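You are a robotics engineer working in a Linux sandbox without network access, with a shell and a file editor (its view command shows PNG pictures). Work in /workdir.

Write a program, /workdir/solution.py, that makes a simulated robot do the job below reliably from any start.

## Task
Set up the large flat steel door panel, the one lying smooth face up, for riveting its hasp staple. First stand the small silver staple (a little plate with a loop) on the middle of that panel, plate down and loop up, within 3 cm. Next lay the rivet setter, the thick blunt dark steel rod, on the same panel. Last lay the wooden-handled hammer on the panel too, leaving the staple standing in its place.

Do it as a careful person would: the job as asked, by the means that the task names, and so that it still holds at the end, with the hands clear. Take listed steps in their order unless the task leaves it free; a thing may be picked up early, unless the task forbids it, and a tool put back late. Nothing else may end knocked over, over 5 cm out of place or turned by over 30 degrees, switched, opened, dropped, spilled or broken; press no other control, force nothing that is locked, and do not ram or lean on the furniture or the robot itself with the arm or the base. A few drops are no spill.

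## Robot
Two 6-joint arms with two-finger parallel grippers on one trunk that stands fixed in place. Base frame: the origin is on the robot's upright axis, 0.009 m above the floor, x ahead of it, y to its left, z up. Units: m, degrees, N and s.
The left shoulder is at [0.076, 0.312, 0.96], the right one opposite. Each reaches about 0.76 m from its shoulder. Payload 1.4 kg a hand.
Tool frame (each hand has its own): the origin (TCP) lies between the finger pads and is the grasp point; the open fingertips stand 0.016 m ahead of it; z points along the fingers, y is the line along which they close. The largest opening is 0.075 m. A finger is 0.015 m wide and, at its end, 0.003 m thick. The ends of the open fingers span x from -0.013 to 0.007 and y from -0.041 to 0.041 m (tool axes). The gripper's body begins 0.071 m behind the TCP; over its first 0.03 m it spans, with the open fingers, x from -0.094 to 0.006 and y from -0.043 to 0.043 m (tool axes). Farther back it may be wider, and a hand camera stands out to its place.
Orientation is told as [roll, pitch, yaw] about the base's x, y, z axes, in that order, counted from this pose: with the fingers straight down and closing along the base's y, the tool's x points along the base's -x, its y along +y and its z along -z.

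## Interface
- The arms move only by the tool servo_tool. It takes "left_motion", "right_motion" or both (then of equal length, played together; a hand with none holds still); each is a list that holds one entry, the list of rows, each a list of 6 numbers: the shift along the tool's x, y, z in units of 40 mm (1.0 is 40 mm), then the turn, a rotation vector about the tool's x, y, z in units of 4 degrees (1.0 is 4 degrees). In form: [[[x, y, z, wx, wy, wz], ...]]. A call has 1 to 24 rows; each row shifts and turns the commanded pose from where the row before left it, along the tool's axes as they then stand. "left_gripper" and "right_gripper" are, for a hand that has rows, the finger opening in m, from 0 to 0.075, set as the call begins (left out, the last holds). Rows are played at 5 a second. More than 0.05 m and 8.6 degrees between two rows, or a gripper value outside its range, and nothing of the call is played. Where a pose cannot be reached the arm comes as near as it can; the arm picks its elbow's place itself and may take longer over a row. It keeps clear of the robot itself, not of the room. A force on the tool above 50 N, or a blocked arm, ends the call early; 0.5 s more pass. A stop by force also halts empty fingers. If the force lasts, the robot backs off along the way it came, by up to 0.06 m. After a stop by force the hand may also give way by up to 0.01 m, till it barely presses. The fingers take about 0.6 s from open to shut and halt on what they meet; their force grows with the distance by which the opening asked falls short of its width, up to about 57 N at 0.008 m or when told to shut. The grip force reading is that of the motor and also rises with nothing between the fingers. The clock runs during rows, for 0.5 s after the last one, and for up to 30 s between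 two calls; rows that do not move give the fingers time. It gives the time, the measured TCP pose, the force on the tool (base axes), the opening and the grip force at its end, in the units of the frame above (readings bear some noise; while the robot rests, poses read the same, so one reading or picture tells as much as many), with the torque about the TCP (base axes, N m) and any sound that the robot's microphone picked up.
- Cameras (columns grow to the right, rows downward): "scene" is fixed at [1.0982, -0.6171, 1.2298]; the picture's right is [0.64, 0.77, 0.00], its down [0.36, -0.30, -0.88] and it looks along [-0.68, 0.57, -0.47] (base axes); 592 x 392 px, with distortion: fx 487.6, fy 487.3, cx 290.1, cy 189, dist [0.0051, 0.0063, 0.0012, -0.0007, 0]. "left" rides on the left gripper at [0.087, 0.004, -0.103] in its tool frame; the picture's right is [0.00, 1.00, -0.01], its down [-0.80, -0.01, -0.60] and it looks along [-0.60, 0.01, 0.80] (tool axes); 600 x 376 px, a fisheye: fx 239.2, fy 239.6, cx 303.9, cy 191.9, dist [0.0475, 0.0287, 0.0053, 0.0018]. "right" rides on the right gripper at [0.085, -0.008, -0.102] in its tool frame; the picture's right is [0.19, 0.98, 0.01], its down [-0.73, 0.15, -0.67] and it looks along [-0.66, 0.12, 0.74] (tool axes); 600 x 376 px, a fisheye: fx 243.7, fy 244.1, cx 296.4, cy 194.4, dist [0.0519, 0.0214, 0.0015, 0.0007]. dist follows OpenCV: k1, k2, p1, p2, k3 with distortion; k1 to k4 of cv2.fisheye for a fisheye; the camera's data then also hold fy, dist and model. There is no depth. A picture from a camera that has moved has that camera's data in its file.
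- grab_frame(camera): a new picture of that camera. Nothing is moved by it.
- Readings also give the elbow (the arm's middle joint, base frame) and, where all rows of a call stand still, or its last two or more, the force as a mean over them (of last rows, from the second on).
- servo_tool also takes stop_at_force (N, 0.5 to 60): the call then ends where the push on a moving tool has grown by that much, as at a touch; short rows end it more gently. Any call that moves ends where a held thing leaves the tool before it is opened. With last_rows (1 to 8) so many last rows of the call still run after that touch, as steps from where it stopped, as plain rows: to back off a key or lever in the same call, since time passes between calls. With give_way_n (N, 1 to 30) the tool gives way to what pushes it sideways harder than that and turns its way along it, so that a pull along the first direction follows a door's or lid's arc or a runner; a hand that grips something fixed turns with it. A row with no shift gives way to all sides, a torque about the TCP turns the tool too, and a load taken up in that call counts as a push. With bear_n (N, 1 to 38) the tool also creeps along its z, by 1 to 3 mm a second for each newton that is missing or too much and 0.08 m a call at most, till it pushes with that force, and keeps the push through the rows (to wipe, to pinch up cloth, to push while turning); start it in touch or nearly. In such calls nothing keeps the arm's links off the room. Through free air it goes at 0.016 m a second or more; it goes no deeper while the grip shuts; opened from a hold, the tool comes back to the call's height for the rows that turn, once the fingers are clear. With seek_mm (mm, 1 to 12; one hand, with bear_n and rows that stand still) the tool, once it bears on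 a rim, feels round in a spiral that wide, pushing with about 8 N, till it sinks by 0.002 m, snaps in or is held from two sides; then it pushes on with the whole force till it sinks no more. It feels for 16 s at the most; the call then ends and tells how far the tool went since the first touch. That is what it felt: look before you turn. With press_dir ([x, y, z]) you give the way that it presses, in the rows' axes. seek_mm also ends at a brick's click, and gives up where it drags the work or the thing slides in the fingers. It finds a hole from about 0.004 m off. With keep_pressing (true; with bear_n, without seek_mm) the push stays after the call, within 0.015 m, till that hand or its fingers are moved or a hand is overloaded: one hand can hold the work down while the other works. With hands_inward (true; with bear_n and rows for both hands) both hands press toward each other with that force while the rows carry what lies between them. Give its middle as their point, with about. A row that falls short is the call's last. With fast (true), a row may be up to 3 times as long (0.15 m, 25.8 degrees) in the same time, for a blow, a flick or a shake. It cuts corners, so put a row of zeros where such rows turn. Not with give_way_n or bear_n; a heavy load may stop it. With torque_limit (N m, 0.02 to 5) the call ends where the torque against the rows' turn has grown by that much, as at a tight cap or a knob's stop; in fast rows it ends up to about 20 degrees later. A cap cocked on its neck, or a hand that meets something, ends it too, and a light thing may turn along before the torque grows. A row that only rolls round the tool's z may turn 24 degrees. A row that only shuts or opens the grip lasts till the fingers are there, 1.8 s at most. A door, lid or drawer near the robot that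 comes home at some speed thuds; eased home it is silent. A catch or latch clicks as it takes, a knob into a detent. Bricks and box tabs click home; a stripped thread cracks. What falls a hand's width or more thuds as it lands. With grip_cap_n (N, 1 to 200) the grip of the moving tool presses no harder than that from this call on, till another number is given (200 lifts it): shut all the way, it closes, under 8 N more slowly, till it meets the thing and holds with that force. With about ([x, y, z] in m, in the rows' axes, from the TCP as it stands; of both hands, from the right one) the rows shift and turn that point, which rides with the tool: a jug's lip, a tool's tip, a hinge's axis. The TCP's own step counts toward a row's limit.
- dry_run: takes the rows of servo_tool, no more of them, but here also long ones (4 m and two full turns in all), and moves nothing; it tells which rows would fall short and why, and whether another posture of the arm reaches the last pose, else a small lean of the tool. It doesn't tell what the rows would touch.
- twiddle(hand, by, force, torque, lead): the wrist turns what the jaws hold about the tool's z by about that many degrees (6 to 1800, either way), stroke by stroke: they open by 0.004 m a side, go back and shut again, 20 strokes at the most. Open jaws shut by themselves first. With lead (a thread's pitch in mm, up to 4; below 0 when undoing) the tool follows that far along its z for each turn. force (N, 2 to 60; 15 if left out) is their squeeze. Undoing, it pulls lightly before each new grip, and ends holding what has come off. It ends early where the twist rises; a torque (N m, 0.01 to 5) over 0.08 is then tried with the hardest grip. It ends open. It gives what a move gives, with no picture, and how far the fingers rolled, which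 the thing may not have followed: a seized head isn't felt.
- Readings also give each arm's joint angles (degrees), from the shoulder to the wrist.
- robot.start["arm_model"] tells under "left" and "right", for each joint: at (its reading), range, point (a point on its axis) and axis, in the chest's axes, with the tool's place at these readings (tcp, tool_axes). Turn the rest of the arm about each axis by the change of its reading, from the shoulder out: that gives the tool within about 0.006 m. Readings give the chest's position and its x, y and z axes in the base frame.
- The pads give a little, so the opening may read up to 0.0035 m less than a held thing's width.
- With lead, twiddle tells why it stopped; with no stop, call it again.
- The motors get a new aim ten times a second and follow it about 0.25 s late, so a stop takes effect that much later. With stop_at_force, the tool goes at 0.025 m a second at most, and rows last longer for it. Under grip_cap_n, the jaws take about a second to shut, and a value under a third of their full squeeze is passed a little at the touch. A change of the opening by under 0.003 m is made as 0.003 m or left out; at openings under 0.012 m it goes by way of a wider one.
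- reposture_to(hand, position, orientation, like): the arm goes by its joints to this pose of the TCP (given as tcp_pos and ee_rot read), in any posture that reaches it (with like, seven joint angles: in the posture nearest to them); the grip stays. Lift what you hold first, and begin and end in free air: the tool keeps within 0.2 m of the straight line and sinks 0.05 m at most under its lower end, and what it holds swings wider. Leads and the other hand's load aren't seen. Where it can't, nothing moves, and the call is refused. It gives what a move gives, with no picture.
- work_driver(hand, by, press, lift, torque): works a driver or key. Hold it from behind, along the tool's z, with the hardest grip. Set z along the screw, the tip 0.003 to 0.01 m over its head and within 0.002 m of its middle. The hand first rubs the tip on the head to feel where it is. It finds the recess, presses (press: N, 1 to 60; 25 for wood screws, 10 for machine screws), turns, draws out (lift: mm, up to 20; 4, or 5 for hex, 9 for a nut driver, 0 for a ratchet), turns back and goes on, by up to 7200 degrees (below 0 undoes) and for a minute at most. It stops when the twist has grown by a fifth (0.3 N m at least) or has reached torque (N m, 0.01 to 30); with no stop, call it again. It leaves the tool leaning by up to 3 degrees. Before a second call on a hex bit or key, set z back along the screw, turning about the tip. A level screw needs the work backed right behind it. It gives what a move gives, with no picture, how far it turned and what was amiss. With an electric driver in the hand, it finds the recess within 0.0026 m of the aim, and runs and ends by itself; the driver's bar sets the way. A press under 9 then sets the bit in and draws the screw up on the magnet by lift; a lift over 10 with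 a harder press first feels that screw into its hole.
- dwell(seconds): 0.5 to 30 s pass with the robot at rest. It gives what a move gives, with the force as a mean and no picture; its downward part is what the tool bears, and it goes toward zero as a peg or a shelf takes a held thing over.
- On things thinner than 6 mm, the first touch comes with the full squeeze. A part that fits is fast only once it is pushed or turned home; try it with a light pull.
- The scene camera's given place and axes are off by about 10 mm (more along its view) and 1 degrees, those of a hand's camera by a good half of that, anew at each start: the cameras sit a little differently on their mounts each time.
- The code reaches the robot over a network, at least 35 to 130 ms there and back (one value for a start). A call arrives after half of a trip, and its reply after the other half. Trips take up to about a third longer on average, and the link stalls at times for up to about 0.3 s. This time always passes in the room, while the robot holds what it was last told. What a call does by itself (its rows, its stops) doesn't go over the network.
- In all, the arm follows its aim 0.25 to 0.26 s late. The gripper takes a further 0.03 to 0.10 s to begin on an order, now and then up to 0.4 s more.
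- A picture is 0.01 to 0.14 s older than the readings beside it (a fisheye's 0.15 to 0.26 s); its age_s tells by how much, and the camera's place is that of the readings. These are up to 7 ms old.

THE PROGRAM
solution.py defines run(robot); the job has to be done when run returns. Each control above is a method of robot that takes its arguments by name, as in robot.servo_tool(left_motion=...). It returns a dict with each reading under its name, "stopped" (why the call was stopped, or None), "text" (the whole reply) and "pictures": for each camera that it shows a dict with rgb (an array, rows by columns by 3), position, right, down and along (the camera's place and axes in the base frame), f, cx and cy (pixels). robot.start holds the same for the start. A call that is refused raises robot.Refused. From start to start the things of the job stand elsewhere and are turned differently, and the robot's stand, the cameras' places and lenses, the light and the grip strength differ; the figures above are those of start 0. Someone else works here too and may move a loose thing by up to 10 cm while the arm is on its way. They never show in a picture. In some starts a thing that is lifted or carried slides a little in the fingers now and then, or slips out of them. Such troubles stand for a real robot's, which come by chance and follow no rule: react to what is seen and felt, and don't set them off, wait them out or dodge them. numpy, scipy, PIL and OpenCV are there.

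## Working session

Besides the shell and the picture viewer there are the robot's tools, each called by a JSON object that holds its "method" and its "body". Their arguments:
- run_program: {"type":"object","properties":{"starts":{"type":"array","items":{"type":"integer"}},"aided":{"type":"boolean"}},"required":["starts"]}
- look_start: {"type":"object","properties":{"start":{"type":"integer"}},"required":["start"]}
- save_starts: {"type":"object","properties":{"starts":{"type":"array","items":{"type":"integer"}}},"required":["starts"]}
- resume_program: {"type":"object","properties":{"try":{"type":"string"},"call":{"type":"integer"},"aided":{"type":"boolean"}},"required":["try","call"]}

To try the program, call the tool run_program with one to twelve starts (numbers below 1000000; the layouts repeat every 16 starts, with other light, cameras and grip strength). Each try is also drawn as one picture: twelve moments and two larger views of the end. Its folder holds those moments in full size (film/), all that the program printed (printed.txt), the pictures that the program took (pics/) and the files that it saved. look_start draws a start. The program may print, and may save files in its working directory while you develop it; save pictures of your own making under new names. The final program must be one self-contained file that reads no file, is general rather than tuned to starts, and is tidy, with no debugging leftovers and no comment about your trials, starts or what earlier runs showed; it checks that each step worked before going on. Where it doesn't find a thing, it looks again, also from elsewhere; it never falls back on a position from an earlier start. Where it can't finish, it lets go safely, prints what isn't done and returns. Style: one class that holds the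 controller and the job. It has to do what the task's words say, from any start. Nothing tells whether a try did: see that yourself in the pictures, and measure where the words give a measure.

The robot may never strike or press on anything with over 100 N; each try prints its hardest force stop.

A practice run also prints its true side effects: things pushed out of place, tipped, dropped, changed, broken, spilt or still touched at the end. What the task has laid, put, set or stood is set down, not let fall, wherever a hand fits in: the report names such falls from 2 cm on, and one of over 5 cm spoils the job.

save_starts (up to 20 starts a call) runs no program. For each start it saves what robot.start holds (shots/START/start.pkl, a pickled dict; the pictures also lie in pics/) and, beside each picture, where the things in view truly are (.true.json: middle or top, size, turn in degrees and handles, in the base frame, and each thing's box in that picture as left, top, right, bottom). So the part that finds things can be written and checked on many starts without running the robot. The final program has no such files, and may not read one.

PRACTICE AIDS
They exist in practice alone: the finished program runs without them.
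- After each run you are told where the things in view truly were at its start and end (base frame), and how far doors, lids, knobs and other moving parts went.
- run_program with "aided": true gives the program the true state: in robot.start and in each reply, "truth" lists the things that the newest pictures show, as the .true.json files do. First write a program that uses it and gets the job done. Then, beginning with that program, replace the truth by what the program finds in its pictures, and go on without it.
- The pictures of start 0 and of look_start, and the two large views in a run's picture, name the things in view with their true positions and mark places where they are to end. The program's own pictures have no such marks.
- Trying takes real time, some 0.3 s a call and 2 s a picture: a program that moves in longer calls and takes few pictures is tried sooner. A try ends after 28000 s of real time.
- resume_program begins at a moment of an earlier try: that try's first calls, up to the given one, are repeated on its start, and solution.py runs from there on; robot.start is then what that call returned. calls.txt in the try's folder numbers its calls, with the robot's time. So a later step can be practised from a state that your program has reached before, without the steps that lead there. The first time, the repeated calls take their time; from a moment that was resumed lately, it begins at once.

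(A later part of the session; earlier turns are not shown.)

```bash
cd /workdir && ls dev runs && wc -l dev/*.py && cat dev/build.sh && cat dev/base.py dev/vis.py
```

```text
dev:
a.png
aided.py
arm.py
b.png
base.py
build.sh
cam.py
fits.pkl
job.py
kin.py
mont.py
placed.pkl
showlog.py
shuffle.py
t1.py
t2.py
t3.py
t4.py
t5.py
t6.py
t7.py
t8.py
truth.py
util.py
vis.py
vis2.py
vis3.py

runs:
003_start0
004_start0
004_start6
005_start17
005_start18
005_start19
005_start20
005_start21
005_start23
005_start24
005_start25
005_start26
005_start27
006_start19
  130 dev/aided.py
  107 dev/arm.py
   44 dev/base.py
   26 dev/cam.py
  343 dev/job.py
   14 dev/kin.py
   16 dev/mont.py
    9 dev/showlog.py
   59 dev/shuffle.py
   14 dev/t1.py
   16 dev/t2.py
   28 dev/t3.py
   33 dev/t4.py
   19 dev/t5.py
   20 dev/t6.py
   10 dev/t7.py
   12 dev/t8.py
   19 dev/truth.py
   43 dev/util.py
  179 dev/vis.py
   82 dev/vis2.py
  109 dev/vis3.py
 1332 total
#!/bin/bash
cd /workdir/dev; cat base.py vis.py vis2.py vis3.py arm.py job.py "$@" | grep -vE "^from (base|vis|vis2|vis3|arm|job) import" > ../solution.py
import numpy as np, cv2
from scipy.spatial.transform import Rotation

HANDS = ("left", "right")
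FINGERS_DOWN = np.diag([-1.0, 1.0, -1.0])
TIP = 0.016


def tool_axes(pose):
    return Rotation.from_euler("xyz", pose[3:], degrees=True).as_matrix() @ FINGERS_DOWN


def make_pose(position, lean=0.0, heading=0.0):
    return np.array([*position, 0.0, -lean, heading], float)


def wrap(angle, period=360.0):
    return (angle + period / 2) % period - period / 2


def joints(model, chest, pose):
    point, at = np.array(model["point"]) + chest, np.array(model["at"])
    axes0 = np.array(model["tool_axes"]).T
    roll_axis = np.array(model["axis"][6])
    wrist0 = point[6] + roll_axis * ((point[5] - point[6]) @ roll_axis)
    axes = tool_axes(pose)
    wrist = pose[:3] + axes @ axes0.T @ (wrist0 - model["tcp"] - chest)
    out = (wrist - point[0]) * [1, 1, 0]
    radius = np.linalg.norm(out)
    out /= radius
    side = np.cross([0, 0, 1], out)
    pitch = np.arctan2(axes[:, 2] @ out, axes[2, 2]) % (2 * np.pi)
    link = np.linalg.norm(wrist0 - point[4])
    upper, fore = np.linalg.norm(point[3] - point[1]), np.linalg.norm(point[4] - point[3])
    r = radius - np.linalg.norm((point[1] - point[0])[:2]) - link * np.sin(pitch)
    z = wrist[2] - point[1, 2] - link * np.cos(pitch)
    cosine = (r * r + z * z - upper ** 2 - fore ** 2) / (2 * upper * fore)
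    bend = np.arccos(np.clip(cosine, -1, 1))
    bend0 = np.arccos((point[3] - point[1]) @ (point[4] - point[3]) / (upper * fore))
    shoulder = np.degrees(np.arctan2(r, z) - np.arctan2(fore * np.sin(bend), upper + fore * np.cos(bend)))
    elbow = at[3] + np.degrees(bend - bend0)
    hinge = np.cross(axes[:, 2], side)
    roll = np.degrees(np.arctan2(hinge @ axes[:, 1], -hinge @ axes[:, 0]))
    return shoulder, elbow, np.degrees(pitch) - shoulder - elbow, roll, np.degrees(bend) - 200 * max(cosine - 1, 0)
from types import SimpleNamespace
from scipy import ndimage
from base import *


def unit(degrees):
    return np.array([np.cos(np.radians(degrees)), np.sin(np.radians(degrees)), 0.0])


def yaw_axes(degrees):
    return np.array([unit(degrees), unit(degrees + 90), [0.0, 0.0, 1.0]]).T


def turn_axes(vector):
    return cv2.Rodrigues(np.asarray(vector, float))[0]


def to_pixels(view, points):
    """Fisheye projection of points of the base frame."""
    q = (points - view.place) @ view.axes
    radius = np.hypot(q[..., 0], q[..., 1]) + 1e-9
    angle = np.arctan2(radius, q[..., 2])
    gain = angle * np.polyval([*view.dist[::-1], 1.0], angle ** 2) / radius
    return q[..., :2] * gain[..., None] * view.focal + view.centre


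def sample(image, pixels):
    flat = np.clip(pixels, -9, 9999).astype(np.float32).reshape(-1, pixels.shape[-2], 2)
    return cv2.remap(image, flat, None, cv2.INTER_LINEAR).reshape(pixels.shape[:-1] + image.shape[2:])


def make_view(picture, pose, opening, mount=np.zeros(3)):
    rgb = np.asarray(picture["rgb"], np.float32)
    axes = Rotation.from_matrix(np.array([picture[k] for k in ("right", "down", "along")]).T).as_matrix()
    view = SimpleNamespace(rgb=rgb, place=picture["position"] - tool_axes(pose) @ mount, axes=axes, pose=pose, tcp=pose[:3],
                           focal=np.array([picture["f"], picture["fy"]]), dist=np.array(picture["dist"]),
                           centre=np.array([picture["cx"], picture["cy"]]))
    red, green, blue = cv2.split(np.log(cv2.GaussianBlur(rgb, (0, 0), 0.8) + 12))
    view.tone = cv2.merge([(red + green + blue) / 3, blue - (red + green) / 2, red - green])
    lit = (cv2.GaussianBlur(rgb.max(axis=2), (0, 0), 2) > 12).astype(np.uint8)
    free = np.zeros(lit.shape, np.uint8)
    cv2.fillConvexPoly(free, cv2.convexHull(cv2.findNonZero(lit)), 1)
    hulls = [[(x, side * (opening / 2 + y), z) for z, back, thick in pair for x in (back, 0.007) for y in (0, thick)]
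             for side in (-1, 1) for pair in (((TIP, -0.003, 0.003), (-0.02, -0.031, 0.010)), ((-0.02, -0.031, 0.010), (-0.056, -0.094, 0.028)))]
    hulls.append([(x, y, z) for x in (-0.09, 0.007) for y in np.linspace(-1, 1, 5) * max(opening / 2 + 0.03, 0.05) for z in (-0.054, -0.12)])
    for hull in hulls:
        pixels = to_pixels(view, np.array(hull) @ tool_axes(pose).T + pose[:3])
        cv2.fillConvexPoly(free, cv2.convexHull(pixels.round().astype(np.int32)), 0)
    view.free = cv2.erode(free, np.ones((9, 9), np.uint8)).astype(np.float32)
    return view


def shifted(view, error):
    turn = turn_axes(error[3:])
    return SimpleNamespace(**{**vars(view), "axes": turn @ view.axes, "tcp": view.tcp + error[:3],
                              "place": view.tcp + error[:3] + turn @ (view.place - view.tcp)})


def best_step(response, slopes, mean, cov, rng, tries, weight=0.5):
    """Parameter step that lays the most outline points on strong edges."""
    reach = response.shape[1] // 2
    offsets = np.arange(-reach, reach + 1.0)
    rows = np.arange(len(response))
    info = np.linalg.inv(cov)
    steps = rng.multivariate_normal(mean, cov, tries)
    steps[0] = 0
    outer = (slopes[:, :, None] * slopes[:, None, :]).reshape(len(slopes), -1)

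    def lookup(table):
        at = np.clip(steps @ slopes.T + reach, 0, 2 * reach - 1e-6)
        low = at.astype(int)
        return table[rows, low] * (low + 1 - at) + table[rows, low + 1] * (at - low)

    response = response * (np.abs(offsets) < reach - 1)
    for blur in (5.0, 3.0, 1.8, 1.0) if tries > 1 else (1.5, 1.0):
        kernel = np.exp(-0.5 * ((offsets[:, None] - offsets) / blur) ** 2)
        mass = response @ kernel
        target = (response * offsets) @ kernel / (mass + 1e-9)
        for _ in range(4):
            pull = weight * lookup(mass / (mass + 0.3)) / blur ** 2
            normal = (pull @ outer).reshape(-1, *cov.shape) + info
            steps = np.linalg.solve(normal, ((pull * lookup(target)) @ slopes + info @ mean)[..., None])[..., 0]
    support = lookup(np.minimum(mass, 1))
    gain = weight * np.log1p(support / 0.3).sum(axis=1) - 0.5 * (((steps - mean) @ info) * (steps - mean)).sum(axis=1)
    best = np.argmax(gain)
    return steps[best], np.linalg.inv(normal[best]), support[best], gain[best]


def ridges(strength, scale):
    """Thin edge strengths along each profile to their peaks, placed to a fraction of a pixel."""
    before, after = np.roll(strength, 1, axis=1), np.roll(strength, -1, axis=1)
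    peak = (strength > before) & (strength >= after) & (strength > 0)
    height = peak * strength ** 2 / (strength ** 2 + scale ** 2)
    shift = np.clip(0.5 * (after - before) / np.maximum(2 * strength - before - after, 1e-6), -0.5, 0.5)
    return (height * (1 - np.abs(shift)) + np.roll(height * np.maximum(shift, 0), 1, axis=1)
            + np.roll(height * np.maximum(-shift, 0), -1, axis=1))


def fit_outline(outline, edges, view, mean, cov, start=None, tries=60):
    """outline(params) -> pixels, outward normals"""
    rng = np.random.default_rng(0)
    params = np.array(mean if start is None else start, float)
    nudges = np.diag(np.sqrt(np.diag(cov)) * 1e-3)
    for count in (tries, 1, 1):
        pixels, normals = outline(params)
        slopes = np.array([((outline(params + n)[0] - pixels) * normals).sum(axis=1) / n.sum() for n in nudges]).T
        reach = 45 if count > 1 else 8
        line = pixels[:, None] + np.arange(-reach - 1, reach + 2)[:, None] * normals[:, None]
        tone, free = sample(view.tone, line), sample(view.free, line) > 0.99
        response = edges(tone[:, :-2] - tone[:, 2:]) * (free[:, :-2] & free[:, 2:])
        step, spread, support, gain = best_step(response, slopes, mean - params, cov, rng, count)
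        params = params + step
    seen = free[:, reach + 1]
    return SimpleNamespace(params=params, cov=spread, gain=gain, support=support, seen=seen,
                           match=support[seen].sum() / max(seen.sum(), 1))


DIMS = np.array([-0.2336, 0.2306, -0.1223, 0.1476, -0.0012])
def panel_points(dims=DIMS):
    u0, u1, v0, v1, z = dims
    segs = [((u1, v1, z), (u0, v1, z), 36), ((u0, v1, z), (u0, v0, z), 28), ((u1, v0, z), (u1, v1, z), 28),
            ((-0.2455, -0.147, 0), (0.2455, -0.147, 0), 36),
            ((-0.2455, v0, 0), (-0.2455, -0.147, 0), 4), ((0.2455, -0.147, 0), (0.2455, v0, 0), 4),
            ((u0, v0, 0), (u1, v0, 0), 28)]
    pts, tan = [], []
    for a, b, n in segs:
        a, b = np.array(a), np.array(b)
        pts.append(a + (np.arange(n)[:, None] + 0.5) / n * (b - a))
        tan.append(np.tile((b - a) / np.linalg.norm(b - a), (n, 1)))
    return np.vstack(pts), np.vstack(tan)
PANEL_POINTS = panel_points()
SEAM = np.arange(len(PANEL_POINTS[0])) >= len(PANEL_POINTS[0]) - 28


def panel_outline(view, panel, model=PANEL_POINTS):
    """panel = x, y, z, yaw, scale"""
    axes = yaw_axes(panel[3])
    points = panel[4] * model[0] @ axes.T + panel[:3]
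    pixels = to_pixels(view, points)
    along = to_pixels(view, points + 1e-3 * model[1] @ axes.T) - pixels
    return pixels, along[:, ::-1] * [-1, 1] / np.linalg.norm(along, axis=1, keepdims=True)


def panel_edges(step):
    strength = step[..., 0] + 1.5 * step[..., 1]
    strength[SEAM] = np.abs(step[SEAM, :, 0])
    return ridges(strength, 0.06)


def locate_view(view, panel, mean, cov, tries=200):
    return fit_outline(lambda error: panel_outline(shifted(view, error), panel), panel_edges, view, mean, cov, tries=tries)


def finger_outline(view, opening, mount):
    back = np.linspace(0.003, 0.03, 14)
    points, tangents = [], []
    for side in (-1, 1):
        inner = np.c_[-0.0022 - 0.77 * back, 0 * back - 0.0006, TIP - back][::-1]
        tip = np.c_[np.full(6, 0.006), np.linspace(0.0004, 0.0014, 6), np.full(6, TIP)]
        outer = np.c_[0 * back + 0.007, 0.0017 + 0.14 * back + 1.45 * back ** 2, TIP - back]
        for edge in (inner, tip, outer):
            points.append((edge + [0, opening / 2, 0]) * [1, side, 1] + mount)
            tangents.append(-side * np.gradient(points[-1], axis=0))
    axes = tool_axes(view.pose)
    return project_edges(view, np.vstack(points) @ axes.T + view.pose[:3], np.vstack(tangents) @ axes.T)


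def project_edges(view, points, tangents):
    pixels = to_pixels(view, points)
    along = to_pixels(view, points + 1e-3 * tangents) - pixels
    return pixels, along[:, ::-1] * [-1, 1] / np.linalg.norm(along, axis=1, keepdims=True)


def find_mount(picture, pose, opening):
    view = make_view(picture, pose, opening)
    view.free[:] = 1
    along = tool_axes(pose).T @ view.axes[:, 2]
    return fit_outline(lambda mount: finger_outline(view, opening, mount), lambda step: ridges(-step[..., 0], 0.08), view,
                       np.zeros(3), 0.004 ** 2 * np.eye(3) + 0.007 ** 2 * np.outer(along, along), tries=300)
```

```bash
cd /workdir && cat dev/vis2.py dev/vis3.py
```

```text
from vis import *
from scipy.linalg import block_diag
from scipy.optimize import linprog

PANEL_HALF = np.array([0.232, 0.147])
PANEL_THICK = 0.028
ERROR_UNITS = np.r_[[1e-3] * 3, [np.pi / 180] * 3]
ARM_SPREAD = np.r_[2, 2, 1.5, 0.5, 0.5, 3, 3, 2, 2.5, 2, 2.7, 1.3, [1.5, 1.5, 1.2, 0.3, 0.3, 0.3] * 2, [1.5, 5, 1.5, 0.4, 0.4, 0.4] * 2]
VIEW_SPREAD = np.array([1.5, 1.5, 1.5, 0.25, 0.25, 0.25]) * ERROR_UNITS
SHOULDER = {"left": np.array([0.06, 0.3, 0.96]), "right": np.array([0.06, -0.3, 0.96])}


def error_basis(hand, pose):
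    axes = tool_axes(pose)
    reach = pose[:3] - SHOULDER[hand]
    wrist = reach + axes @ [-0.044, 0, -0.166]
    plane = yaw_axes(np.degrees(np.arctan2(wrist[1], wrist[0])))
    fingers = plane.T @ axes[:, 2]
    posture = (1, (reach @ plane[:, 0] - 0.45) / 0.15, (reach[2] + 0.05) / 0.12, (fingers[0] - 0.3) / 0.25, fingers[1] / 0.25)
    own = np.hstack([block_diag(axes, axes) * ERROR_UNITS] + [block_diag(plane, plane) * ERROR_UNITS * p for p in posture])
    return np.hstack([np.zeros((6, 5)), own * (hand == "left"), own * (hand == "right")])


def new_belief(panel):
    cov = np.diag(np.r_[0.04, 0.04, 0.02, 5, 0.03, ARM_SPREAD, ARM_SPREAD] ** 2)
    together = np.zeros(len(cov))
    together[[2, 4]] = 0.03, 0.04
    return np.r_[panel, np.zeros(len(cov) - 5)], cov + np.outer(together, together)


def register(belief, view, tries=200):
    mean, cov = belief
    pick = np.vstack([np.eye(5, len(mean)), error_basis(view.hand, view.pose)])
    expected, doubt = pick @ mean, pick @ cov @ pick.T + np.diag(np.r_[np.zeros(5), VIEW_SPREAD] ** 2)
    fit = fit_outline(lambda p: panel_outline(shifted(view, p[5:]), p[:5]), panel_edges, view, expected, doubt, tries=tries)
    if fit.match < 0.72 or fit.seen.sum() < 45 or view.place[2] - mean[2] < 0.06:
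        return belief, shifted(view, expected[5:]), 0.0
    gain = cov @ pick.T @ np.linalg.inv(doubt)
    belief = mean + gain @ (fit.params - expected), cov - gain @ (doubt - fit.cov) @ gain.T
    return belief, shifted(view, fit.params[5:]), fit.gain


def panel_guesses(view, count=3):
    step, level = 0.006, 0.8
    grid = np.arange(-0.6, 0.6, step)
    found = []
    for yaw in np.arange(0, 180, 6.0):
        ground = [0.55, 0, level] + grid[None, :, None] * unit(yaw) + grid[:, None, None] * unit(yaw + 90)
        pixels = to_pixels(view, ground)
        steel = sample(view.tone, pixels) @ np.float32([1, 1.5, 0])
        free = cv2.erode(sample(view.free, pixels), np.ones((3, 3))) > 0.99
        dv, du = np.gradient(steel)
        size = np.hypot(du, dv) + 1e-6
        rises = [np.where(free, np.maximum(d / size, 0) ** 6 * size / (size + 0.05), 0.25).astype(np.float32) for d in (du, -du, dv, -dv)]
        rises = [cv2.dilate(r, np.ones((1, 5) if i < 2 else (5, 1))) for i, r in enumerate(rises)]
        for height in np.arange(0.68, 0.93, 0.015):
            scale, zoom = height / 0.753, (view.place[2] - level) / (view.place[2] - height)
            a, b = np.round(np.array([0.232, 0.14]) * scale * zoom / step).astype(int)
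            score = sum(np.sqrt(np.abs(ndimage.shift(cv2.blur(r, box), shift, order=0))) for r, box, shift in
                        zip(rises, [(1, 2 * b)] * 2 + [(2 * a, 1)] * 2, [(0, a), (0, -a), (b, 0), (-b, 0)]))
            spot = ground[np.unravel_index(np.argmax(score), score.shape)]
            found.append((score.max(), np.r_[view.place + (spot - view.place) / zoom, yaw, scale]))
    guesses = []
    for _, guess in sorted(found, key=lambda f: -f[0]):
        if len(guesses) < count and all(np.linalg.norm((guess - g)[:3]) > 0.05 or abs(wrap(guess[3] - g[3], 180)) > 13 for g in guesses):
            guesses.append(guess)
    return [guess + [0, 0, 0, flip, 0] for guess in guesses for flip in (0, -180)]


def register_all(panel, views):
    belief, placed, total = new_belief(panel), [], 0.0
    for view in views:
        belief, view, gain = register(belief, view)
        placed.append(view)
        total += gain
    return total, belief, placed


def find_panel(views):
    trials = [register_all(guess, pair) for pair in (views[:2], views[1::-1]) for guess in panel_guesses(pair[0])]
    find_panel.totals = [round(t[0]) for t in trials]
    return register_all(max(trials, key=lambda t: t[0])[1][0][:5], views)
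from vis2 import *

# Rods: end, radius, other end, radius, and whether it is of steel.
RODS = {
    "setter": [((-0.040, 0, 0.014), 0.0122, (0.040, 0, 0.014), 0.0122, True)],
    "hammer": [((0, -0.046, 0.014), 0.0135, (0, 0.046, 0.014), 0.0135, True),
               ((-0.10, 0, 0.012), 0.0108, (-0.02, 0, 0.014), 0.0102, False),
               ((-0.25, 0, 0.009), 0.0132, (-0.11, 0, 0.012), 0.0125, False)],
}
PLATE = np.array([(-0.014, -0.0102, 0.001), (0.014, -0.0102, 0.001), (0.014, 0.0102, 0.001), (-0.014, 0.0102, 0.001)])
LOOP = np.array([(0, 0.0075, 0.001), *((0, 0.0075 * np.cos(a), 0.0125 + 0.0075 * np.sin(a)) for a in np.linspace(0, np.pi, 7)),
                 (0, -0.0075, 0.001)])
# Boxes seen from above: x from, x to, half width
BOXES = {"staple": [(-0.014, 0.014, 0.0105)], "setter": [(-0.041, 0.041, 0.0128)],
         "hammer": [(-0.014, 0.014, 0.046), (-0.252, -0.014, 0.012)]}


def on_panel_axes(panel, points):
    return ((points - panel[:3]) @ yaw_axes(panel[3]))[..., :2]


def panel_margin(panel, points):
    """How far points lie inside the panel's edge, seen from above."""
    return (PANEL_HALF * panel[4] - np.abs(on_panel_axes(panel, points))).min(axis=-1)


def surface_height(panel, points):
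    return panel[2] - PANEL_THICK * panel[4] * (panel_margin(panel, points) < 0)


def ground_features(view, panel, ground, lift, step):
    """Top-down maps of how much each spot stands out, and of its edge direction."""
    points = ground.copy()
    points[..., 2] = surface_height(panel, ground) + lift
    pixels = to_pixels(view, points)
    tone = cv2.GaussianBlur(sample(view.tone, pixels), (0, 0), 0.7)
    hull = np.zeros(view.free.shape, np.uint8)
    rim = PANEL_POINTS[0] @ yaw_axes(panel[3]).T
    cv2.fillConvexPoly(hull, cv2.convexHull(to_pixels(view, np.vstack([rim, rim - [0, 0, PANEL_THICK]]) * panel[4] + panel[:3]).astype(np.int32)), 1)
    rays = points - view.place
    at_top = view.place + rays * (panel[2] - view.place[2]) / rays[..., 2:]
    at_foot = view.place + rays * (panel[2] - PANEL_THICK * panel[4] - view.place[2]) / rays[..., 2:]
    inside = panel_margin(panel, at_top)
    free = sample(view.free, pixels) > 0.99
    across = on_panel_axes(panel, at_top)[..., 1] - DIMS[2] * panel[4]
    zones = [np.maximum(inside, panel_margin(panel, at_foot)) < -0.002, (inside > 0.004) & (across > 0.003), (inside > 0.003) & (across < -0.003)]
    contrast = np.zeros_like(tone)
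    shrink = int(round(0.004 / step))
    for zone in zones:
        zone &= free
        if zone[::shrink, ::shrink].any():
            known = zone[::shrink, ::shrink, None].astype(np.float32)
            small = tone[::shrink, ::shrink]
            around = cv2.GaussianBlur(small * known, (0, 0), 9) / (cv2.GaussianBlur(known, (0, 0), 9)[..., None] + 1e-6)
            levels = np.clip((np.where(known > 0, small, around) - [4, 0, 0]) * [70, 120, 120] + 128.5, 0, 255).astype(np.uint8)
            usual = (cv2.medianBlur(levels, 19 if lift > 0.005 else 13) - np.float32(128)) / np.float32([70, 120, 120]) + np.float32([4, 0, 0])
            contrast[zone] = (tone - cv2.resize(usual, tone.shape[1::-1]))[zone]
    light, blue, red = cv2.split(contrast)
    odd = (np.maximum(-light, 0.6 * light) / 0.3) ** 2 + (np.maximum(blue - red, 0) / 0.15) ** 2
    dy, dx = np.gradient(tone * np.float32([1, 2, 2]) * (0.002 / step), axis=(0, 1))
    power = (dx * dx + dy * dy).sum(axis=2) + 0.035 ** 2
    distance = np.linalg.norm(rays, axis=2)
    weight = np.any(zones, axis=0) * (rays[..., 2] / distance ** 2) ** 2
    return np.array([odd / (1 + odd), (dx * dx - dy * dy).sum(axis=2) / power, 2 * (dx * dy).sum(axis=2) / power]), weight


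def templates(name, scale, yaw, step):
    half = int((0.26 if name == "hammer" else BOXES[name][0][1] + 0.022) * scale / step)
    y, x = np.mgrid[-half:half + 1, -half:half + 1] * step / scale
    u, v = x * unit(yaw)[0] + y * unit(yaw)[1], y * unit(yaw)[0] - x * unit(yaw)[1]
    gaps = [(np.maximum(a - u, u - b), np.abs(v) - w) for a, b, w in BOXES[name]]
    outside = np.array([np.maximum(*g) for g in gaps])
    body = outside[0] < 0
    ring = (outside.min(axis=0) > 0.004) & (outside[0] < 0.014)
    rim = sum(np.exp(-0.5 * (o / 0.002) ** 2) * np.sign(g[0] - g[1]) for o, g in zip(outside, gaps))
    rim /= np.abs(rim).sum()
    blob = body / body.sum() - ring / ring.sum()
    return np.float32([blob, rim * unit(2 * yaw)[0], rim * unit(2 * yaw)[1]])


def thing_guesses(name, views, panel, low, high, count=4):
    step = {"staple": 0.002, "setter": 0.002, "hammer": 0.003}[name]
    x, y = np.meshgrid(np.arange(low[0], high[0], step), np.arange(low[1], high[1], step))
    ground = np.dstack([x, y, 0 * x])
    maps = [ground_features(v, panel, ground, 0.002 if name == "staple" else 0.014 * panel[4], step) for v in views]
    total = sum(w for _, w in maps)
    features = np.float32(sum(f * w for f, w in maps) / (total + 0.02))
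    yaws = np.arange(0, 360, 4) if name == "hammer" else np.arange(0, 180, 10)
    best, turn = np.full(x.shape, -1.0), np.zeros(x.shape)
    for yaw in yaws:
        blob, along, skew = [cv2.filter2D(f, -1, t, borderType=cv2.BORDER_CONSTANT) for f, t in zip(features, templates(name, panel[4], yaw, step))]
        score = np.sqrt(np.maximum(blob, 0) * np.maximum(along + skew, 0))
        turn[score > best] = yaw
        best = np.maximum(best, score)
    thing_guesses.maps = features
    guesses = []
    for _ in range(count):
        at = np.unravel_index(np.argmax(best), best.shape)
        guesses.append((best[at], np.array([x[at], y[at], turn[at]])))
        best[np.hypot(x - x[at], y - y[at]) < 0.03] = -1
    return guesses


def rod_sheet(view, start, end, radii, along, across):
    """Points on the sheet through a rod's axis that faces the camera: along in lengths, across in radii."""
    axis = start + along[:, None] * (end - start)
    side = np.cross(start - view.place, end - start)
    radius = radii[0] + np.clip(along, 0, 1) * (radii[1] - radii[0])
    return axis[:, None] + (radius[:, None] * across)[..., None] * side / np.linalg.norm(side)
```

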